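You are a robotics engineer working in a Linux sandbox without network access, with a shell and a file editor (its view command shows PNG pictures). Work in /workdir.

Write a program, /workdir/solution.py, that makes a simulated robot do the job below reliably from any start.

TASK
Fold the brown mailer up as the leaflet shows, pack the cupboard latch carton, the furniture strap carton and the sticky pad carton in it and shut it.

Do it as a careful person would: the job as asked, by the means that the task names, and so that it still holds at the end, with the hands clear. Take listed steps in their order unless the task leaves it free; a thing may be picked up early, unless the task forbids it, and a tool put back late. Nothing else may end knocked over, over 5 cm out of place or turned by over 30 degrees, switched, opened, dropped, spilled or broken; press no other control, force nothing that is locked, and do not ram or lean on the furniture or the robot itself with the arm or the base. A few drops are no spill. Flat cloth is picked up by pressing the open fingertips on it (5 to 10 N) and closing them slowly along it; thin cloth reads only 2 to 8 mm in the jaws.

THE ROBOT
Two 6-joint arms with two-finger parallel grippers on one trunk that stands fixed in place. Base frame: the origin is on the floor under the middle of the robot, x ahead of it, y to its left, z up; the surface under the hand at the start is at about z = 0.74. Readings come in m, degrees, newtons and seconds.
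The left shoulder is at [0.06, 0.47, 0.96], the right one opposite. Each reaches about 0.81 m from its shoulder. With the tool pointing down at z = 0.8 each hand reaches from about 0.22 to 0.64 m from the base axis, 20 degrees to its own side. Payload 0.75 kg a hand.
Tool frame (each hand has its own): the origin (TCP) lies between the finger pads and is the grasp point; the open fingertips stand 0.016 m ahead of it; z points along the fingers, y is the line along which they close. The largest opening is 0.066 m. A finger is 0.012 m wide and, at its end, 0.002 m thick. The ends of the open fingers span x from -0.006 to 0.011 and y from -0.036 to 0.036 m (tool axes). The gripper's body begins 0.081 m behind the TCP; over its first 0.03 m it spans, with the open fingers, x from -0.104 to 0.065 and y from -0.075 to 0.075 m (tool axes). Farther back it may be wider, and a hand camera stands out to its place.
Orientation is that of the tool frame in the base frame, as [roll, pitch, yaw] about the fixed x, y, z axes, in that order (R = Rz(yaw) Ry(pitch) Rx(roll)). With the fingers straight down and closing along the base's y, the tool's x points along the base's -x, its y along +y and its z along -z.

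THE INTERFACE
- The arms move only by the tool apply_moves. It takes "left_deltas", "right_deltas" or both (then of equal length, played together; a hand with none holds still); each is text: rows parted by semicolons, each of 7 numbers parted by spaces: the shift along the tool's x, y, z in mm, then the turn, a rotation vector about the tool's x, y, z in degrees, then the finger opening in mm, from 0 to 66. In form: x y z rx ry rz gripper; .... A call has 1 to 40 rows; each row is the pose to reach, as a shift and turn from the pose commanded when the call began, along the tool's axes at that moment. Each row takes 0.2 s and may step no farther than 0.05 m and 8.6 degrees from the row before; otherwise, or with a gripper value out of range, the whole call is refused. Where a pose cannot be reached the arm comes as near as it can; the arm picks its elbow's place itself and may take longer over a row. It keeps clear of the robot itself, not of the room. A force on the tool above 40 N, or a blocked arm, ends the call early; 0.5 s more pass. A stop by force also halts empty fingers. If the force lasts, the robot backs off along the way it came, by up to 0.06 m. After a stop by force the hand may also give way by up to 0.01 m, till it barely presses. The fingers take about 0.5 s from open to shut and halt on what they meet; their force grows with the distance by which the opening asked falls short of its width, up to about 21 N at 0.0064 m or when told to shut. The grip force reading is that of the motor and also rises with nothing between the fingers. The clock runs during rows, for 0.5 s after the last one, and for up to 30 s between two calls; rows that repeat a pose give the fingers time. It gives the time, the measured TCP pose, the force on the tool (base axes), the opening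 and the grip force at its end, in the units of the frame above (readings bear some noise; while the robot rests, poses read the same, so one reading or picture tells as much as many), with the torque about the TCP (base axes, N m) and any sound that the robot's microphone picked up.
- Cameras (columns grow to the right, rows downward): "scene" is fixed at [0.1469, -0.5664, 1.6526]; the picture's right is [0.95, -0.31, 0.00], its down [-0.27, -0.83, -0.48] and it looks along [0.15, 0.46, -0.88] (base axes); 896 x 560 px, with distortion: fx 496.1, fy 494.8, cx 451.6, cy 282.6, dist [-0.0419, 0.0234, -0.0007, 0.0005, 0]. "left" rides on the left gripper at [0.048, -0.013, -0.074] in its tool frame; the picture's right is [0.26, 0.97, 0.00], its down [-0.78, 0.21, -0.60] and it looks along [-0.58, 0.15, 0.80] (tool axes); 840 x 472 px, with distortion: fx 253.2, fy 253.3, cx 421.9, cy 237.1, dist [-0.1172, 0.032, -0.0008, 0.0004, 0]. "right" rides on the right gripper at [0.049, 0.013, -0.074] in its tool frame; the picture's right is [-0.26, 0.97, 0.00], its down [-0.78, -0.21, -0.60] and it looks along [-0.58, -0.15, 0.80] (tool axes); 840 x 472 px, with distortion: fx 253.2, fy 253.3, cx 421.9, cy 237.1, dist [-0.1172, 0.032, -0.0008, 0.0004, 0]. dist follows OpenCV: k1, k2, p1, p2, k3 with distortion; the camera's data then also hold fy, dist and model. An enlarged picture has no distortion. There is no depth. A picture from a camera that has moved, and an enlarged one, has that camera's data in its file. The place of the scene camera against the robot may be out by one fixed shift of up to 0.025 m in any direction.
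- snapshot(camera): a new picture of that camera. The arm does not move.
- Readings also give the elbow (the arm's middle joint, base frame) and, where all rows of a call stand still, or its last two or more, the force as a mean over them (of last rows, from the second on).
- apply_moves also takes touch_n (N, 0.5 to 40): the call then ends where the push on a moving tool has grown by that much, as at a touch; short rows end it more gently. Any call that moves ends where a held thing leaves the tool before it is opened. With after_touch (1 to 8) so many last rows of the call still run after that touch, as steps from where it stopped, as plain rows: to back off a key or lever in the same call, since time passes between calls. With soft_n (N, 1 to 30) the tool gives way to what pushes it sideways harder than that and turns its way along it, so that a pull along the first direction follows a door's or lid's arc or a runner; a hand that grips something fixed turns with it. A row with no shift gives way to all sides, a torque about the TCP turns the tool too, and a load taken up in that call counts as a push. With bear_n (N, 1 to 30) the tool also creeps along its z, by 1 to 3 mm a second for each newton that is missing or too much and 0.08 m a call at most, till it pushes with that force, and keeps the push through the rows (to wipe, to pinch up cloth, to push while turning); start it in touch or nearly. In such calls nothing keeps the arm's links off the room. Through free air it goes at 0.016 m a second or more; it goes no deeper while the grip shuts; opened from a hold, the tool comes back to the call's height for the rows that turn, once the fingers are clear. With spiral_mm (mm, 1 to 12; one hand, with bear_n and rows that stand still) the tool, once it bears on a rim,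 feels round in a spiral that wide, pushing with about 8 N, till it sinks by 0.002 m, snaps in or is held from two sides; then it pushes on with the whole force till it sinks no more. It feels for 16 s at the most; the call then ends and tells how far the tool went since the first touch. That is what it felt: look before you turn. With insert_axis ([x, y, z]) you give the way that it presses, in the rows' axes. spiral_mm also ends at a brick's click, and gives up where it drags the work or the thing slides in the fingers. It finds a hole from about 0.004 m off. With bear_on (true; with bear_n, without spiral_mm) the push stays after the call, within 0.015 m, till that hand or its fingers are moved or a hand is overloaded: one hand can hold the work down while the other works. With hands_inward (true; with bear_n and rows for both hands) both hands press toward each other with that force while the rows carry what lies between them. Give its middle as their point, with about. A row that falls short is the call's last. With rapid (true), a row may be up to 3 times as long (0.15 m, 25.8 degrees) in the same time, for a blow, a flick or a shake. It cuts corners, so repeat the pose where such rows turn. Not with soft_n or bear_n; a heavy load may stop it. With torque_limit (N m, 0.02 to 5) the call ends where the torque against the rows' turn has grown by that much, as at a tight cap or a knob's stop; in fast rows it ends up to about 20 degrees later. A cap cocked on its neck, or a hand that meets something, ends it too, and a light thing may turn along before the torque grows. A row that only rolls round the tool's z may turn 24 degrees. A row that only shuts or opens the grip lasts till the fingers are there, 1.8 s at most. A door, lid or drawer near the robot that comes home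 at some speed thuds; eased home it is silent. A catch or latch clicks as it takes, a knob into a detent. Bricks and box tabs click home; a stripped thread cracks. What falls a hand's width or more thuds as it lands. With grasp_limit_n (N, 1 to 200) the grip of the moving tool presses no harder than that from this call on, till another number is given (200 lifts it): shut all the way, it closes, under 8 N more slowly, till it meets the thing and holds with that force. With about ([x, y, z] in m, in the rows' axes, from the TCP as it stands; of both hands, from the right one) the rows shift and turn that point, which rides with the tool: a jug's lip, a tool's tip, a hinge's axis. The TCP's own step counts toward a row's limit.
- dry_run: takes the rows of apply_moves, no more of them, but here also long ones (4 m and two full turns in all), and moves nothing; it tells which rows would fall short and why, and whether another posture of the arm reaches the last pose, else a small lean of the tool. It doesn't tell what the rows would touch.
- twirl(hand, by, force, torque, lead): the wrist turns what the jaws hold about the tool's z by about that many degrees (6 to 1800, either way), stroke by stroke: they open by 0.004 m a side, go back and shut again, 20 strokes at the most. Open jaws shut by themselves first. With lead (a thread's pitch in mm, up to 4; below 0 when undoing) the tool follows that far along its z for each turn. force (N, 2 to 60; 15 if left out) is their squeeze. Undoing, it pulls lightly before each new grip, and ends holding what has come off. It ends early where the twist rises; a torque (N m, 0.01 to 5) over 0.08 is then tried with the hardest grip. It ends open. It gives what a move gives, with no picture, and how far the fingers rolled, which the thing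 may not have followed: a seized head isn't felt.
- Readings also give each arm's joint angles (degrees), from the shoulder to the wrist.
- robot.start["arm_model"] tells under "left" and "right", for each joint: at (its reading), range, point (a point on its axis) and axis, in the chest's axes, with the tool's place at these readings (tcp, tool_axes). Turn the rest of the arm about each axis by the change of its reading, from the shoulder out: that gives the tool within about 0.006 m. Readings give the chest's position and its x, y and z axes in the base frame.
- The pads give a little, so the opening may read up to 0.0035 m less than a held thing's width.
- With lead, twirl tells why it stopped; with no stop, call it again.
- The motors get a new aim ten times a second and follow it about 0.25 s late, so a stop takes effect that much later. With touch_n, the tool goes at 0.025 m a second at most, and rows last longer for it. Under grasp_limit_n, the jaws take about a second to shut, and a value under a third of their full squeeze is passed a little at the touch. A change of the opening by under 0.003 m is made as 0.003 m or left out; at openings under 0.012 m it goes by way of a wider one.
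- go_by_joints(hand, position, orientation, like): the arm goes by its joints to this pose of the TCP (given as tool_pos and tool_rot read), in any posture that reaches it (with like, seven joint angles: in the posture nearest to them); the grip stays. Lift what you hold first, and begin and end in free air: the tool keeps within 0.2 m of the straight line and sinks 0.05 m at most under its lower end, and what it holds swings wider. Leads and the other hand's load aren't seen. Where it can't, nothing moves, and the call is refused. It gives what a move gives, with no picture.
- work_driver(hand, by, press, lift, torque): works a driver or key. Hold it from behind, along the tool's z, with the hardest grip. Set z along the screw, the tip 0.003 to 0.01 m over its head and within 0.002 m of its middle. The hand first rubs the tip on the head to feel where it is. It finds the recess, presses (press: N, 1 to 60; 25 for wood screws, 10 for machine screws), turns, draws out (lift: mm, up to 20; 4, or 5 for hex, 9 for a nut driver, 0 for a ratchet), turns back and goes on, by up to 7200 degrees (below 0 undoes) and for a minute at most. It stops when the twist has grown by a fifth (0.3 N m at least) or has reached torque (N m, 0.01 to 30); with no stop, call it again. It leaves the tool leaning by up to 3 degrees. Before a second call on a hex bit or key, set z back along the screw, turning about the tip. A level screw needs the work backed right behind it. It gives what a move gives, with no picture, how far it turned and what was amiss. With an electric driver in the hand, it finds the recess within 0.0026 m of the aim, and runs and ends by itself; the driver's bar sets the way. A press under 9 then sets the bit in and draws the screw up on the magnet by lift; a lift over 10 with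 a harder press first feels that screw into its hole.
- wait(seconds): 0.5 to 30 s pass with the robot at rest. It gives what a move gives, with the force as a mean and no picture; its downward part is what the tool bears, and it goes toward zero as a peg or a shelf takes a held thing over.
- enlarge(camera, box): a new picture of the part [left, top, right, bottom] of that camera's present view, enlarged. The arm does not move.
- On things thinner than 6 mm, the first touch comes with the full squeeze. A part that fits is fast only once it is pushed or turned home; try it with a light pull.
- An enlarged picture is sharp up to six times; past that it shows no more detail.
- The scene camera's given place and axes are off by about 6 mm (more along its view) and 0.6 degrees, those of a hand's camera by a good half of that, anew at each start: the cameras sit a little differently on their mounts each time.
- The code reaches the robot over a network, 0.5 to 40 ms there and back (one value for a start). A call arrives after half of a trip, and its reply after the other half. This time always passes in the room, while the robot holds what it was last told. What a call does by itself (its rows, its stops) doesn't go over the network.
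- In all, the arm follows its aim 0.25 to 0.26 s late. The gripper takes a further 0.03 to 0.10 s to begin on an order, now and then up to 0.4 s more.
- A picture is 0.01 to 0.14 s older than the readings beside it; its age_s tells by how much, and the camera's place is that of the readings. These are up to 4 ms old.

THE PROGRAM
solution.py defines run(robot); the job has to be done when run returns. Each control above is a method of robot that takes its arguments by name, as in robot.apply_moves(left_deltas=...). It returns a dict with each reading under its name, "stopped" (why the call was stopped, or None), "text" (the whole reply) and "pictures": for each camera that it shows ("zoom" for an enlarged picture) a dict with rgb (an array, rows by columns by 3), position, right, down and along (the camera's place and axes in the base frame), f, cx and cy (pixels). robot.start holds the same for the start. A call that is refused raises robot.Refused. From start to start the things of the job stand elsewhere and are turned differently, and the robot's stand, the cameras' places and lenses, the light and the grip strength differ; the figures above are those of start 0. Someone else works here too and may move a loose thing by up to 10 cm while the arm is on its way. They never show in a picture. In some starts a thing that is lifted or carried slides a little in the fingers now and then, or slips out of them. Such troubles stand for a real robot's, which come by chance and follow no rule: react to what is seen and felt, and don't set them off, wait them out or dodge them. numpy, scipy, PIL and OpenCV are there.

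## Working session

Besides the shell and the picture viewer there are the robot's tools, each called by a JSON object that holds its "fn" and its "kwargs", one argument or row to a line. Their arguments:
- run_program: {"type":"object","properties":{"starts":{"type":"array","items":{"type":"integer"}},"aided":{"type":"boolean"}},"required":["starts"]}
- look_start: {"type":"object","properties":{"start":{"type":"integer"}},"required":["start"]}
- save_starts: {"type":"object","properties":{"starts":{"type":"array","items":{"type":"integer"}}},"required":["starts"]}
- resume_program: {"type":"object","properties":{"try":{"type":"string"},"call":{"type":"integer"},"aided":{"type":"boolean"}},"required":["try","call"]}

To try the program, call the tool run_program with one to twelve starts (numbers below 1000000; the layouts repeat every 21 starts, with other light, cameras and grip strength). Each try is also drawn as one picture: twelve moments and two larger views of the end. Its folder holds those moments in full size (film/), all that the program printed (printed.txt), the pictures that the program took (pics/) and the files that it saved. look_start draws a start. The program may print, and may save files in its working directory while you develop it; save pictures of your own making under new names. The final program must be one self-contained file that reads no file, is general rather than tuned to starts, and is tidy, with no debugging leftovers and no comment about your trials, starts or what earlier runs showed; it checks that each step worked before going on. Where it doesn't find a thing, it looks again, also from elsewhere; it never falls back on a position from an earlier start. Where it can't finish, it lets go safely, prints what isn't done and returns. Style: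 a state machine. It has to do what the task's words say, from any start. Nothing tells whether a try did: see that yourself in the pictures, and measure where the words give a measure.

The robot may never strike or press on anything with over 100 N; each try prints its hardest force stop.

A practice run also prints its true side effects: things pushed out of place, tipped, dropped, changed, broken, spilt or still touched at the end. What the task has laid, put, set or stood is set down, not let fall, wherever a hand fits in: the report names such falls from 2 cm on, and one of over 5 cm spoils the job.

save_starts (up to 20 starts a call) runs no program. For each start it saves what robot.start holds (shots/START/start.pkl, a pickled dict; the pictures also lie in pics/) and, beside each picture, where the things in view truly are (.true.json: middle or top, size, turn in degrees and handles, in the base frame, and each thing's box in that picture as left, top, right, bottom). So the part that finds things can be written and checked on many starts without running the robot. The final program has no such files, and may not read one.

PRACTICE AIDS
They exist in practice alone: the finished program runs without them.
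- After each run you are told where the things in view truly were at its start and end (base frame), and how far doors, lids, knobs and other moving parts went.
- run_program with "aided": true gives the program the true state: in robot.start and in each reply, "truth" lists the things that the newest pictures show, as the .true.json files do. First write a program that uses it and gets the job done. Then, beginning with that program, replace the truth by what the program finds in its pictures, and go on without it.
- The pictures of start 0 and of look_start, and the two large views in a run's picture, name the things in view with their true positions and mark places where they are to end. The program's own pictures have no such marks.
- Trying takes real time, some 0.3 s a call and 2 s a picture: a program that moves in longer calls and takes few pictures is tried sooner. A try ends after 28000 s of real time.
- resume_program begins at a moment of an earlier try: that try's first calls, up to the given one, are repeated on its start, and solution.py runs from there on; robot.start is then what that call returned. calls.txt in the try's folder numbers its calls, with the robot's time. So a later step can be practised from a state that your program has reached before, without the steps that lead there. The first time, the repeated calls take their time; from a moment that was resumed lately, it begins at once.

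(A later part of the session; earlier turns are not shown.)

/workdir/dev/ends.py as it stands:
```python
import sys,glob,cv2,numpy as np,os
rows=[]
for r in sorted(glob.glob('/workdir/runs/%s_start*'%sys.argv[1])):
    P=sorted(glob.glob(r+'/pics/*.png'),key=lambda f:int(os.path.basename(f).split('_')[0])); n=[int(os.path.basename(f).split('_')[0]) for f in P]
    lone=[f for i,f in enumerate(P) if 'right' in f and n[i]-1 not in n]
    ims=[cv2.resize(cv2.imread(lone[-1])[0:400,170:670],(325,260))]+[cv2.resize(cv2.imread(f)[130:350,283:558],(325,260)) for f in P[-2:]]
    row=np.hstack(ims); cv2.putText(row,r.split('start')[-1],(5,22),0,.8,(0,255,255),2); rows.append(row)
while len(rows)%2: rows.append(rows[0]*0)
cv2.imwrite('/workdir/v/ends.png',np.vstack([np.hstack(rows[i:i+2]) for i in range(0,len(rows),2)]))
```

{"fn": "run_program", "kwargs": {
  "starts": [432,433,434,435,436,437]
}}

```text
start 432: the program ran to its end; ended at 1083 s after 690 calls; force stops 0; side effects: none; picture: runs/083_start432/film.png
truly, at the start (base frame, m): brown mailer middle [0.324, -0.059, 0.742], turned -61.0 degrees; cupboard latch carton middle [0.29, 0.308, 0.748], turned 138.0 degrees; brown mailer inside top [0.328, -0.057, 0.743], turned -61.0 degrees; furniture strap carton middle [0.458, -0.244, 0.751], turned -105.0 degrees; sticky pad carton middle [0.317, -0.347, 0.748], turned -7.0 degrees; brown mailer right wall top middle [0.406, -0.203, 0.741], turned to -0.0 degrees (shut 90.0, open 0.0); brown mailer right outer wall middle [0.387, -0.17, 0.741], turned to -0.0 degrees (shut 90.0, open 0.0); brown mailer right front ear middle [0.303, -0.203, 0.742], turned to -0.0 degrees (shut 90.0, open 0.0); brown mailer right inner wall middle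 [0.424, -0.235, 0.741], turned to 0.0 degrees (shut 90.0, open 0.0); brown mailer right back ear middle [0.459, -0.115, 0.741], turned to 0.0 degrees (shut 90.0, open 0.0); brown mailer front wall middle [0.245, -0.103, 0.742], turned to -0.0 degrees (shut 90.0, open 0.0); brown mailer left outer wall middle [0.261, 0.053, 0.742], turned to -0.0 degrees (shut 90.0, open 0.0); brown mailer left wall top middle [0.242, 0.086, 0.741], turned to 0.0 degrees (shut 90.0, open 0.0); brown mailer left back ear middle [0.345, 0.086, 0.741], turned to 0.0 degrees (shut 90.0, open 0.0); brown mailer left inner wall middle [0.224, 0.118, 0.741], turned to 0.0 degrees (shut 90.0, open 0.0); brown mailer left front ear middle [0.189, -0.003, 0.742], turned to -0.0 degrees (shut 90.0, open 0.0)
truly, at the end (base frame, m): brown mailer right wall top middle [0.35, -0.093, 0.81], turned to 92.9 degrees (shut 90.0, open 0.0); brown mailer left wall top middle [0.347, 0.087, 0.81], turned to 93.5 degrees (shut 90.0, open 0.0); brown mailer right outer wall middle [0.35, -0.096, 0.776], turned to 89.6 degrees (shut 90.0, open 0.0); brown mailer left outer wall middle [0.347, 0.091, 0.776], turned to 89.6 degrees (shut 90.0, open 0.0); brown mailer right lid wing middle [0.352, -0.085, 0.783], turned to 90.2 degrees (shut 90.0, open 0.0); brown mailer right inner wall middle [0.35, -0.089, 0.776], turned to 86.5 degrees (shut 90.0, open 0.0); brown mailer left lid wing middle [0.349, 0.079, 0.783], turned to 89.6 degrees (shut 90.0, open 0.0); brown mailer left inner wall middle [0.347, 0.084, 0.776], turned to 85.9 degrees (shut 90.0, open 0.0); brown mailer lid middle [0.349, -0.003, 0.808], turned to 91.3 degrees (shut 90.0, open 0.0); brown mailer front wall middle [0.292, -0.004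, 0.776], turned to 89.3 degrees (shut 90.0, open 0.0); brown mailer back wall middle [0.404, -0.002, 0.776], turned to 91.1 degrees (shut 90.0, open 0.0); mailer leaflet middle [0.75, -0.085, 0.873], turned -102.0 degrees
truly, parts that move: brown mailer right wall top turns from 90 (shut) to 0 (open) degrees: -0 at the start, -0.6 to 100.3 on the way, 92.9 at the end; brown mailer right outer wall turns from 90 (shut) to 0 (open) degrees: -0 at the start, -4.2 to 90.4 on the way, 89.6 at the end; brown mailer right front ear turns from 90 (shut) to 0 (open) degrees: -0 at the start, -15.1 to 172 on the way, 89.5 at the end; brown mailer right inner wall turns from 90 (shut) to 0 (open) degrees: 0 at the start, -0.3 to 110.3 on the way, 86.5 at the end; brown mailer right back ear turns from 90 (shut) to 0 (open) degrees: 0 at the start, -11 to 172 on the way, 89.5 at the end; brown mailer front wall turns from 90 (shut) to 0 (open) degrees: -0 at the start, -0 to 146.4 on the way, 89.3 at the end; brown mailer left outer wall turns from 90 (shut) to 0 (open) degrees: -0 at the start, -0 to 90.4 on the way, 89.6 at the end; brown mailer left wall top turns from 90 (shut) to 0 (open) degrees: 0 at the start, -0.2 to 99.6 on the way, 93.5 at the end
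fold the front wall: the left front ear did not come up
fold the left side: the left outer wall stands at 5 degrees
the mailer is folded, packed and shut

start 433: the program ran to its end; ended at 1001 s after 624 calls; force stops 0; side effects: none; picture: runs/083_start433/film.png
truly, at the start (base frame, m): brown mailer middle [0.324, 0.098, 0.741], turned -116.0 degrees; cupboard latch carton middle [0.242, 0.402, 0.748], turned -126.0 degrees; brown mailer inside top [0.328, 0.096, 0.743], turned -116.0 degrees; furniture strap carton middle [0.257, -0.316, 0.748], turned -113.0 degrees; sticky pad carton middle [0.52, -0.302, 0.748], turned -136.0 degrees; brown mailer right back ear middle [0.354, -0.045, 0.741], turned to 0.0 degrees (shut 90.0, open 0.0); brown mailer right wall top middle [0.252, -0.051, 0.741], turned to 0.0 degrees (shut 90.0, open 0.0); brown mailer right inner wall middle [0.235, -0.085, 0.741], turned to 0.0 degrees (shut 90.0, open 0.0); brown mailer right outer wall middle [0.268, -0.017, 0.741], turned to -0.0 degrees (shut 90.0, open 0.0); brown mailer right lid wing middle [0.439, -0.078, 0.741], turned to 0.0 degrees (shut 90.0, open 0.0); brown mailer left outer wall middle [0.381, 0.213, 0.741], turned to -0.0 degrees (shut 90.0, open 0.0); brown mailer left wall top middle [0.397, 0.247, 0.741], turned to 0.0 degrees (shut 90.0, open 0.0); brown mailer left front ear middle [0.294, 0.241, 0.741], turned to -0.0 degrees (shut 90.0, open 0.0); brown mailer left back ear middle [0.455, 0.162, 0.741], turned to 0.0 degrees (shut 90.0, open 0.0); brown mailer left inner wall middle [0.414, 0.28, 0.741], turned to 0.0 degrees (shut 90.0, open 0.0); brown mailer back wall middle [0.406, 0.058, 0.741], turned to -0.0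 degrees (shut 90.0, open 0.0)
truly, at the end (base frame, m): brown mailer right wall top middle [0.334, -0.094, 0.81], turned to 91.8 degrees (shut 90.0, open 0.0); brown mailer left wall top middle [0.332, 0.086, 0.81], turned to 93.5 degrees (shut 90.0, open 0.0); brown mailer right outer wall middle [0.334, -0.098, 0.776], turned to 89.6 degrees (shut 90.0, open 0.0); brown mailer left outer wall middle [0.332, 0.089, 0.776], turned to 89.6 degrees (shut 90.0, open 0.0); brown mailer right lid wing middle [0.335, -0.086, 0.783], turned to 90.3 degrees (shut 90.0, open 0.0); brown mailer right inner wall middle [0.334, -0.091, 0.776], turned to 87.6 degrees (shut 90.0, open 0.0); brown mailer left lid wing middle [0.334, 0.078, 0.783], turned to 89.8 degrees (shut 90.0, open 0.0); brown mailer left inner wall middle [0.332, 0.082, 0.776], turned to 85.9 degrees (shut 90.0, open 0.0); brown mailer lid middle [0.333, -0.004, 0.808], turned to 91.2 degrees (shut 90.0, open 0.0); brown mailer front wall middle [0.276, -0.005, 0.776], turned to 89.3 degrees (shut 90.0, open 0.0); brown mailer back wall middle [0.389, -0.004, 0.776], turned to 91.1 degrees (shut 90.0, open 0.0)
truly, parts that move: brown mailer right back ear turns from 90 (shut) to 0 (open) degrees: 0 at the start, -11.7 to 172 on the way, 89.5 at the end; brown mailer right wall top turns from 90 (shut) to 0 (open) degrees: 0 at the start, -0.1 to 98.7 on the way, 91.8 at the end; brown mailer right inner wall turns from 90 (shut) to 0 (open) degrees: 0 at the start, 0 to 110.9 on the way, 87.6 at the end; brown mailer right outer wall turns from 90 (shut) to 0 (open) degrees: -0 at the start, -4.3 to 90.4 on the way, 89.6 at the end; brown mailer right lid wing turns from 90 (shut) to 0 (open) degrees: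 0 at the start, -0.1 to 172 on the way, 90.3 at the end; brown mailer left outer wall turns from 90 (shut) to 0 (open) degrees: -0 at the start, -0 to 90.8 on the way, 89.6 at the end; brown mailer left wall top turns from 90 (shut) to 0 (open) degrees: 0 at the start, -0.7 to 99.1 on the way, 93.5 at the end; brown mailer left front ear turns from 90 (shut) to 0 (open) degrees: -0 at the start, -51.4 to 172 on the way, 89.5 at the end
the mailer is folded, packed and shut

start 434: the program ran to its end; ended at 969 s after 614 calls; force stops 0; side effects: none; picture: runs/083_start434/film.png
truly, at the start (base frame, m): brown mailer middle [0.337, 0.007, 0.741], turned -63.0 degrees; cupboard latch carton middle [0.265, 0.344, 0.748], turned 178.0 degrees; brown mailer inside top [0.34, 0.009, 0.743], turned -63.0 degrees; furniture strap carton middle [0.361, -0.457, 0.748], turned 150.0 degrees; sticky pad carton middle [0.371, -0.316, 0.748], turned 158.0 degrees; brown mailer left outer wall middle [0.279, 0.122, 0.741], turned to -0.0 degrees (shut 90.0, open 0.0); brown mailer left front ear middle [0.205, 0.07, 0.741], turned to -0.0 degrees (shut 90.0, open 0.0); brown mailer front wall middle [0.256, -0.034, 0.741], turned to 0.0 degrees (shut 90.0, open 0.0); brown mailer left wall top middle [0.262, 0.155, 0.741], turned to 0.0 degrees (shut 90.0, open 0.0); brown mailer left back ear middle [0.364, 0.151, 0.741], turned to 0.0 degrees (shut 90.0, open 0.0); brown mailer right front ear middle [0.309, -0.136, 0.741], turned to -0.0 degrees (shut 90.0, open 0.0); brown mailer back wall middle [0.418, 0.049, 0.741], turned to -0.0 degrees (shut 90.0, open 0.0); brown mailer left inner wall middle [0.245, 0.189, 0.741], turned to 0.0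 degrees (shut 90.0, open 0.0); brown mailer right outer wall middle [0.395, -0.107, 0.741], turned to -0.0 degrees (shut 90.0, open 0.0); brown mailer right wall top middle [0.412, -0.14, 0.741], turned to 0.0 degrees (shut 90.0, open 0.0); brown mailer right inner wall middle [0.428, -0.174, 0.741], turned to 0.0 degrees (shut 90.0, open 0.0)
truly, at the end (base frame, m): brown mailer right wall top middle [0.337, -0.094, 0.81], turned to 93.1 degrees (shut 90.0, open 0.0); brown mailer left wall top middle [0.336, 0.086, 0.81], turned to 93.3 degrees (shut 90.0, open 0.0); brown mailer right outer wall middle [0.338, -0.098, 0.776], turned to 89.6 degrees (shut 90.0, open 0.0); brown mailer left outer wall middle [0.336, 0.089, 0.776], turned to 89.6 degrees (shut 90.0, open 0.0); brown mailer right lid wing middle [0.339, -0.086, 0.783], turned to 89.8 degrees (shut 90.0, open 0.0); brown mailer right inner wall middle [0.337, -0.09, 0.776], turned to 86.3 degrees (shut 90.0, open 0.0); brown mailer left lid wing middle [0.338, 0.078, 0.783], turned to 89.5 degrees (shut 90.0, open 0.0); brown mailer left inner wall middle [0.336, 0.082, 0.776], turned to 86.1 degrees (shut 90.0, open 0.0); brown mailer lid middle [0.337, -0.004, 0.808], turned to 91.3 degrees (shut 90.0, open 0.0); brown mailer front wall middle [0.28, -0.004, 0.776], turned to 89.3 degrees (shut 90.0, open 0.0); brown mailer tuck flap middle [0.283, -0.004, 0.775], turned to 88.4 degrees (shut 90.0, open 0.0); brown mailer back wall middle [0.393, -0.004, 0.776], turned to 91.1 degrees (shut 90.0, open 0.0)
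truly, parts that move: brown mailer left outer wall turns from 90 (shut) to 0 (open) degrees: -0 at the start, -0.2 to 90.4 on the way, 89.6 at the end; brown mailer left front ear turns from 90 (shut) to 0 (open) degrees: -0 at the start, -52.3 to 172 on the way, 89.5 at the end; brown mailer front wall turns from 90 (shut) to 0 (open) degrees: 0 at the start, 0 to 146.5 on the way, 89.3 at the end; brown mailer left wall top turns from 90 (shut) to 0 (open) degrees: 0 at the start, -0.1 to 100.2 on the way, 93.3 at the end; brown mailer left back ear turns from 90 (shut) to 0 (open) degrees: 0 at the start, -61.9 to 172 on the way, 89.5 at the end; brown mailer right front ear turns from 90 (shut) to 0 (open) degrees: -0 at the start, -15.2 to 172 on the way, 89.5 at the end; brown mailer back wall turns from 90 (shut) to 0 (open) degrees: -0 at the start, -0 to 144.5 on the way, 91.1 at the end; brown mailer left inner wall turns from 90 (shut) to 0 (open) degrees: 0 at the start, -0.2 to 108 on the way, 86.1 at the end
the mailer is folded, packed and shut

start 435: the program ran to its end; ended at 974 s after 609 calls; force stops 0; side effects: none; picture: runs/083_start435/film.png
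truly, at the start (base frame, m): brown mailer middle [0.324, -0.085, 0.741], turned -124.0 degrees; cupboard latch carton middle [0.264, 0.318, 0.748], turned 179.0 degrees; brown mailer inside top [0.328, -0.088, 0.743], turned -124.0 degrees; furniture strap carton middle [0.298, -0.396, 0.748], turned 36.0 degrees; sticky pad carton middle [0.499, -0.371, 0.748], turned 114.0 degrees; brown mailer left outer wall middle [0.397, 0.02, 0.741], turned to -0.0 degrees (shut 90.0, open 0.0); brown mailer left front ear middle [0.315, 0.06, 0.741], turned to -0.0 degrees (shut 90.0, open 0.0); brown mailer left wall top middle [0.418, 0.052, 0.741], turned to 0.0 degrees (shut 90.0, open 0.0); brown mailer front wall middle [0.249, -0.034, 0.741], turned to 0.0 degrees (shut 90.0, open 0.0); brown mailer left inner wall middle [0.439, 0.082, 0.741], turned to 0.0 degrees (shut 90.0, open 0.0); brown mailer left back ear middle [0.463, -0.041, 0.741], turned to 0.0 degrees (shut 90.0, open 0.0); brown mailer back wall middle [0.4, -0.137, 0.741], turned to -0.0 degrees (shut 90.0, open 0.0); brown mailer left lid wing middle [0.534, -0.098, 0.741], turned to 0.0 degrees (shut 90.0, open 0.0); brown mailer right lid wing middle [0.413, -0.276, 0.741], turned to 0.0 degrees (shut 90.0, open 0.0); brown mailer right outer wall middle [0.252, -0.191, 0.741], turned to -0.0 degrees (shut 90.0, open 0.0); brown mailer right back ear middle [0.334, -0.231, 0.741], turned to 0.0 degrees (shut 90.0, open 0.0)
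truly, at the end (base frame, m): brown mailer right wall top middle [0.338, -0.095, 0.81], turned to 93.6 degrees (shut 90.0, open 0.0); brown mailer left wall top middle [0.338, 0.085, 0.81], turned to 93.0 degrees (shut 90.0, open 0.0); brown mailer right outer wall middle [0.338, -0.098, 0.776], turned to 89.6 degrees (shut 90.0, open 0.0); brown mailer left outer wall middle [0.338, 0.089, 0.776], turned to 89.6 degrees (shut 90.0, open 0.0); brown mailer right lid wing middle [0.34, -0.087, 0.783], turned to 89.7 degrees (shut 90.0, open 0.0); brown mailer right inner wall middle [0.338, -0.091, 0.776], turned to 85.8 degrees (shut 90.0, open 0.0); brown mailer left lid wing middle [0.34, 0.077, 0.783], turned to 90.7 degrees (shut 90.0, open 0.0); brown mailer left inner wall middle [0.338, 0.081, 0.776], turned to 86.4 degrees (shut 90.0, open 0.0); brown mailer lid middle [0.339, -0.005, 0.808], turned to 91.2 degrees (shut 90.0, open 0.0); brown mailer front wall middle [0.281, -0.005, 0.776], turned to 89.3 degrees (shut 90.0, open 0.0); brown mailer back wall middle [0.394, -0.005, 0.776], turned to 91.1 degrees (shut 90.0, open 0.0)
truly, parts that move: brown mailer left outer wall turns from 90 (shut) to 0 (open) degrees: -0 at the start, -0 to 90.5 on the way, 89.6 at the end; brown mailer left front ear turns from 90 (shut) to 0 (open) degrees: -0 at the start, -52.6 to 172 on the way, 89.5 at the end; brown mailer left wall top turns from 90 (shut) to 0 (open) degrees: 0 at the start, -0.1 to 99.4 on the way, 93 at the end; brown mailer front wall turns from 90 (shut) to 0 (open) degrees: 0 at the start, 0 to 146.7 on the way, 89.3 at the end; brown mailer left inner wall turns from 90 (shut) to 0 (open) degrees: 0 at the start, -0.3 to 111.6 on the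 way, 86.4 at the end; brown mailer left back ear turns from 90 (shut) to 0 (open) degrees: 0 at the start, -63.1 to 172 on the way, 89.5 at the end; brown mailer back wall turns from 90 (shut) to 0 (open) degrees: -0 at the start, -0 to 144.5 on the way, 91.1 at the end; brown mailer left lid wing turns from 90 (shut) to 0 (open) degrees: 0 at the start, -5.4 to 172 on the way, 90.7 at the end
the mailer is folded, packed and shut

start 436: the program ran to its end; ended at 1037 s after 678 calls; force stops 0; side effects: none; picture: runs/083_start436/film.png
truly, at the start (base frame, m): brown mailer middle [0.314, -0.088, 0.741], turned -116.0 degrees; cupboard latch carton middle [0.433, 0.357, 0.748], turned 84.0 degrees; brown mailer inside top [0.318, -0.09, 0.743], turned -116.0 degrees; furniture strap carton middle [0.442, -0.423, 0.748], turned -180.0 degrees; sticky pad carton middle [0.514, -0.292, 0.75], turned -17.0 degrees; brown mailer left outer wall middle [0.37, 0.027, 0.741], turned to -0.0 degrees (shut 90.0, open 0.0); brown mailer left wall top middle [0.386, 0.061, 0.741], turned to 0.0 degrees (shut 90.0, open 0.0); brown mailer left front ear middle [0.283, 0.054, 0.741], turned to -0.0 degrees (shut 90.0, open 0.0); brown mailer left inner wall middle [0.402, 0.095, 0.741], turned to 0.0 degrees (shut 90.0, open 0.0); brown mailer left back ear middle [0.445, -0.024, 0.741], turned to 0.0 degrees (shut 90.0, open 0.0); brown mailer right lid wing middle [0.43, -0.264, 0.741], turned to 0.0 degrees (shut 90.0, open 0.0); brown mailer front wall middle [0.232, -0.049, 0.741], turned to 0.0 degrees (shut 90.0, open 0.0); brown mailer back wall middle [0.396, -0.128, 0.741], turned to -0.0 degrees (shut 90.0, open 0.0); brown mailer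 right back ear middle [0.345, -0.231, 0.741], turned to 0.0 degrees (shut 90.0, open 0.0); brown mailer lid middle [0.477, -0.167, 0.741], turned to -0.0 degrees (shut 90.0, open 0.0); brown mailer tuck flap middle [0.554, -0.204, 0.741], turned to -0.0 degrees (shut 90.0, open 0.0)
truly, at the end (base frame, m): brown mailer left wall top middle [0.341, 0.086, 0.81], turned to 92.9 degrees (shut 90.0, open 0.0); brown mailer right wall top middle [0.341, -0.094, 0.81], turned to 93.1 degrees (shut 90.0, open 0.0); brown mailer left outer wall middle [0.341, 0.09, 0.776], turned to 89.6 degrees (shut 90.0, open 0.0); brown mailer right outer wall middle [0.341, -0.097, 0.776], turned to 89.6 degrees (shut 90.0, open 0.0); brown mailer left lid wing middle [0.343, 0.078, 0.783], turned to 89.4 degrees (shut 90.0, open 0.0); brown mailer right lid wing middle [0.343, -0.086, 0.783], turned to 89.7 degrees (shut 90.0, open 0.0); brown mailer left inner wall middle [0.341, 0.083, 0.776], turned to 86.5 degrees (shut 90.0, open 0.0); brown mailer right inner wall middle [0.341, -0.09, 0.776], turned to 86.3 degrees (shut 90.0, open 0.0); brown mailer lid middle [0.342, -0.004, 0.808], turned to 91.3 degrees (shut 90.0, open 0.0); brown mailer front wall middle [0.284, -0.004, 0.776], turned to 89.3 degrees (shut 90.0, open 0.0); brown mailer tuck flap middle [0.288, -0.004, 0.775], turned to 88.3 degrees (shut 90.0, open 0.0); brown mailer back wall middle [0.397, -0.004, 0.776], turned to 91.1 degrees (shut 90.0, open 0.0)
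truly, parts that move: brown mailer left outer wall turns from 90 (shut) to 0 (open) degrees: -0 at the start, -0 to 90.4 on the way, 89.6 at the end; brown mailer left wall top turns from 90 (shut) to 0 (open) degrees: 0 at the start, -0.1 to 99.3 on the way, 92.9 at the end; brown mailer left front ear turns from 90 (shut) to 0 (open) degrees: -0 at the start, -52.1 to 172 on the way, 89.5 at the end; brown mailer left inner wall turns from 90 (shut) to 0 (open) degrees: 0 at the start, 0 to 110.7 on the way, 86.5 at the end; brown mailer left back ear turns from 90 (shut) to 0 (open) degrees: 0 at the start, -63 to 172 on the way, 89.5 at the end; brown mailer right lid wing turns from 90 (shut) to 0 (open) degrees: 0 at the start, 0 to 172 on the way, 89.7 at the end; brown mailer front wall turns from 90 (shut) to 0 (open) degrees: 0 at the start, 0 to 146.4 on the way, 89.3 at the end; brown mailer back wall turns from 90 (shut) to 0 (open) degrees: -0 at the start, -0 to 143.9 on the way, 91.1 at the end
fold the back wall: the left back ear did not come up
the mailer is folded, packed and shut

start 437: the program ran to its end; ended at 1004 s after 635 calls; force stops 0; side effects: none; picture: runs/083_start437/film.png
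truly, at the start (base frame, m): brown mailer middle [0.357, -0.015, 0.741], turned -59.0 degrees; cupboard latch carton middle [0.311, 0.303, 0.748], turned -33.0 degrees; brown mailer inside top [0.36, -0.013, 0.743], turned -59.0 degrees; furniture strap carton middle [0.304, -0.263, 0.748], turned 101.0 degrees; sticky pad carton middle [0.534, -0.287, 0.748], turned -120.0 degrees; brown mailer right front ear middle [0.338, -0.16, 0.741], turned to -0.0 degrees (shut 90.0, open 0.0); brown mailer right wall top middle [0.441, -0.158, 0.741], turned to 0.0 degrees (shut 90.0, open 0.0); brown mailer right outer wall middle [0.422, -0.125, 0.741], turned to -0.0 degrees (shut 90.0, open 0.0); brown mailer right inner wall middle [0.46, -0.19, 0.741], turned to 0.0 degrees (shut 90.0, open 0.0); brown mailer left back ear middle [0.375, 0.13, 0.741], turned to 0.0 degrees (shut 90.0, open 0.0); brown mailer left outer wall middle [0.291, 0.095, 0.741], turned to -0.0 degrees (shut 90.0, open 0.0); brown mailer left wall top middle [0.272, 0.128, 0.741], turned to 0.0 degrees (shut 90.0, open 0.0); brown mailer left inner wall middle [0.253, 0.16, 0.741], turned to 0.0 degrees (shut 90.0, open 0.0); brown mailer front wall middle [0.279, -0.061, 0.741], turned to 0.0 degrees (shut 90.0, open 0.0); brown mailer right back ear middle [0.492, -0.068, 0.741], turned to 0.0 degrees (shut 90.0, open 0.0); brown mailer left lid wing middle [0.457, 0.17, 0.741], turned to 0.0 degrees (shut 90.0, open 0.0)
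truly, at the end (base frame, m): brown mailer right wall top middle [0.341, -0.092, 0.81], turned to 92.5 degrees (shut 90.0, open 0.0); brown mailer left wall top middle [0.338, 0.088, 0.81], turned to 92.8 degrees (shut 90.0, open 0.0); brown mailer right outer wall middle [0.341, -0.095, 0.776], turned to 89.6 degrees (shut 90.0, open 0.0); brown mailer left outer wall middle [0.338, 0.092, 0.776], turned to 89.6 degrees (shut 90.0, open 0.0); brown mailer right lid wing middle [0.342, -0.084, 0.783], turned to 89.5 degrees (shut 90.0, open 0.0); brown mailer right inner wall middle [0.341, -0.088, 0.776], turned to 86.9 degrees (shut 90.0, open 0.0); brown mailer left lid wing middle [0.34, 0.08, 0.783], turned to 89.9 degrees (shut 90.0, open 0.0); brown mailer left inner wall middle [0.338, 0.085, 0.776], turned to 86.6 degrees (shut 90.0, open 0.0); brown mailer lid middle [0.34, -0.002, 0.808], turned to 91.4 degrees (shut 90.0, open 0.0); brown mailer front wall middle [0.283, -0.003, 0.776], turned to 89.3 degrees (shut 90.0, open 0.0); brown mailer tuck flap middle [0.286, -0.002, 0.775], turned to 88.3 degrees (shut 90.0, open 0.0); brown mailer back wall middle [0.396, -0.001, 0.776], turned to 91.0 degrees (shut 90.0, open 0.0)
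truly, parts that move: brown mailer right front ear turns from 90 (shut) to 0 (open) degrees: -0 at the start, -16.6 to 172 on the way, 89.5 at the end; brown mailer right wall top turns from 90 (shut) to 0 (open) degrees: 0 at the start, -0.6 to 100.1 on the way, 92.5 at the end; brown mailer right outer wall turns from 90 (shut) to 0 (open) degrees: -0 at the start, -3.1 to 90.5 on the way, 89.6 at the end; brown mailer right inner wall turns from 90 (shut) to 0 (open) degrees: 0 at the start, -0.2 to 110.5 on the way, 86.9 at the end; brown mailer left back ear turns from 90 (shut) to 0 (open) degrees: 0 at the start, -60.9 to 172 on the way, 89.5 at the end; brown mailer left outer wall turns from 90 (shut) to 0 (open) degrees: -0 at the start, -0.1 to 90.4 on the way, 89.6 at the end; brown mailer left wall top turns from 90 (shut) to 0 (open) degrees: 0 at the start, -0.1 to 98.6 on the way, 92.8 at the end; brown mailer left inner wall turns from 90 (shut) to 0 (open) degrees: 0 at the start, 0 to 110.1 on the way, 86.6 at the end
the mailer is folded, packed and shut
```

```bash
cd /workdir/dev; python3 ends.py 083
```

```text
(no output)
```

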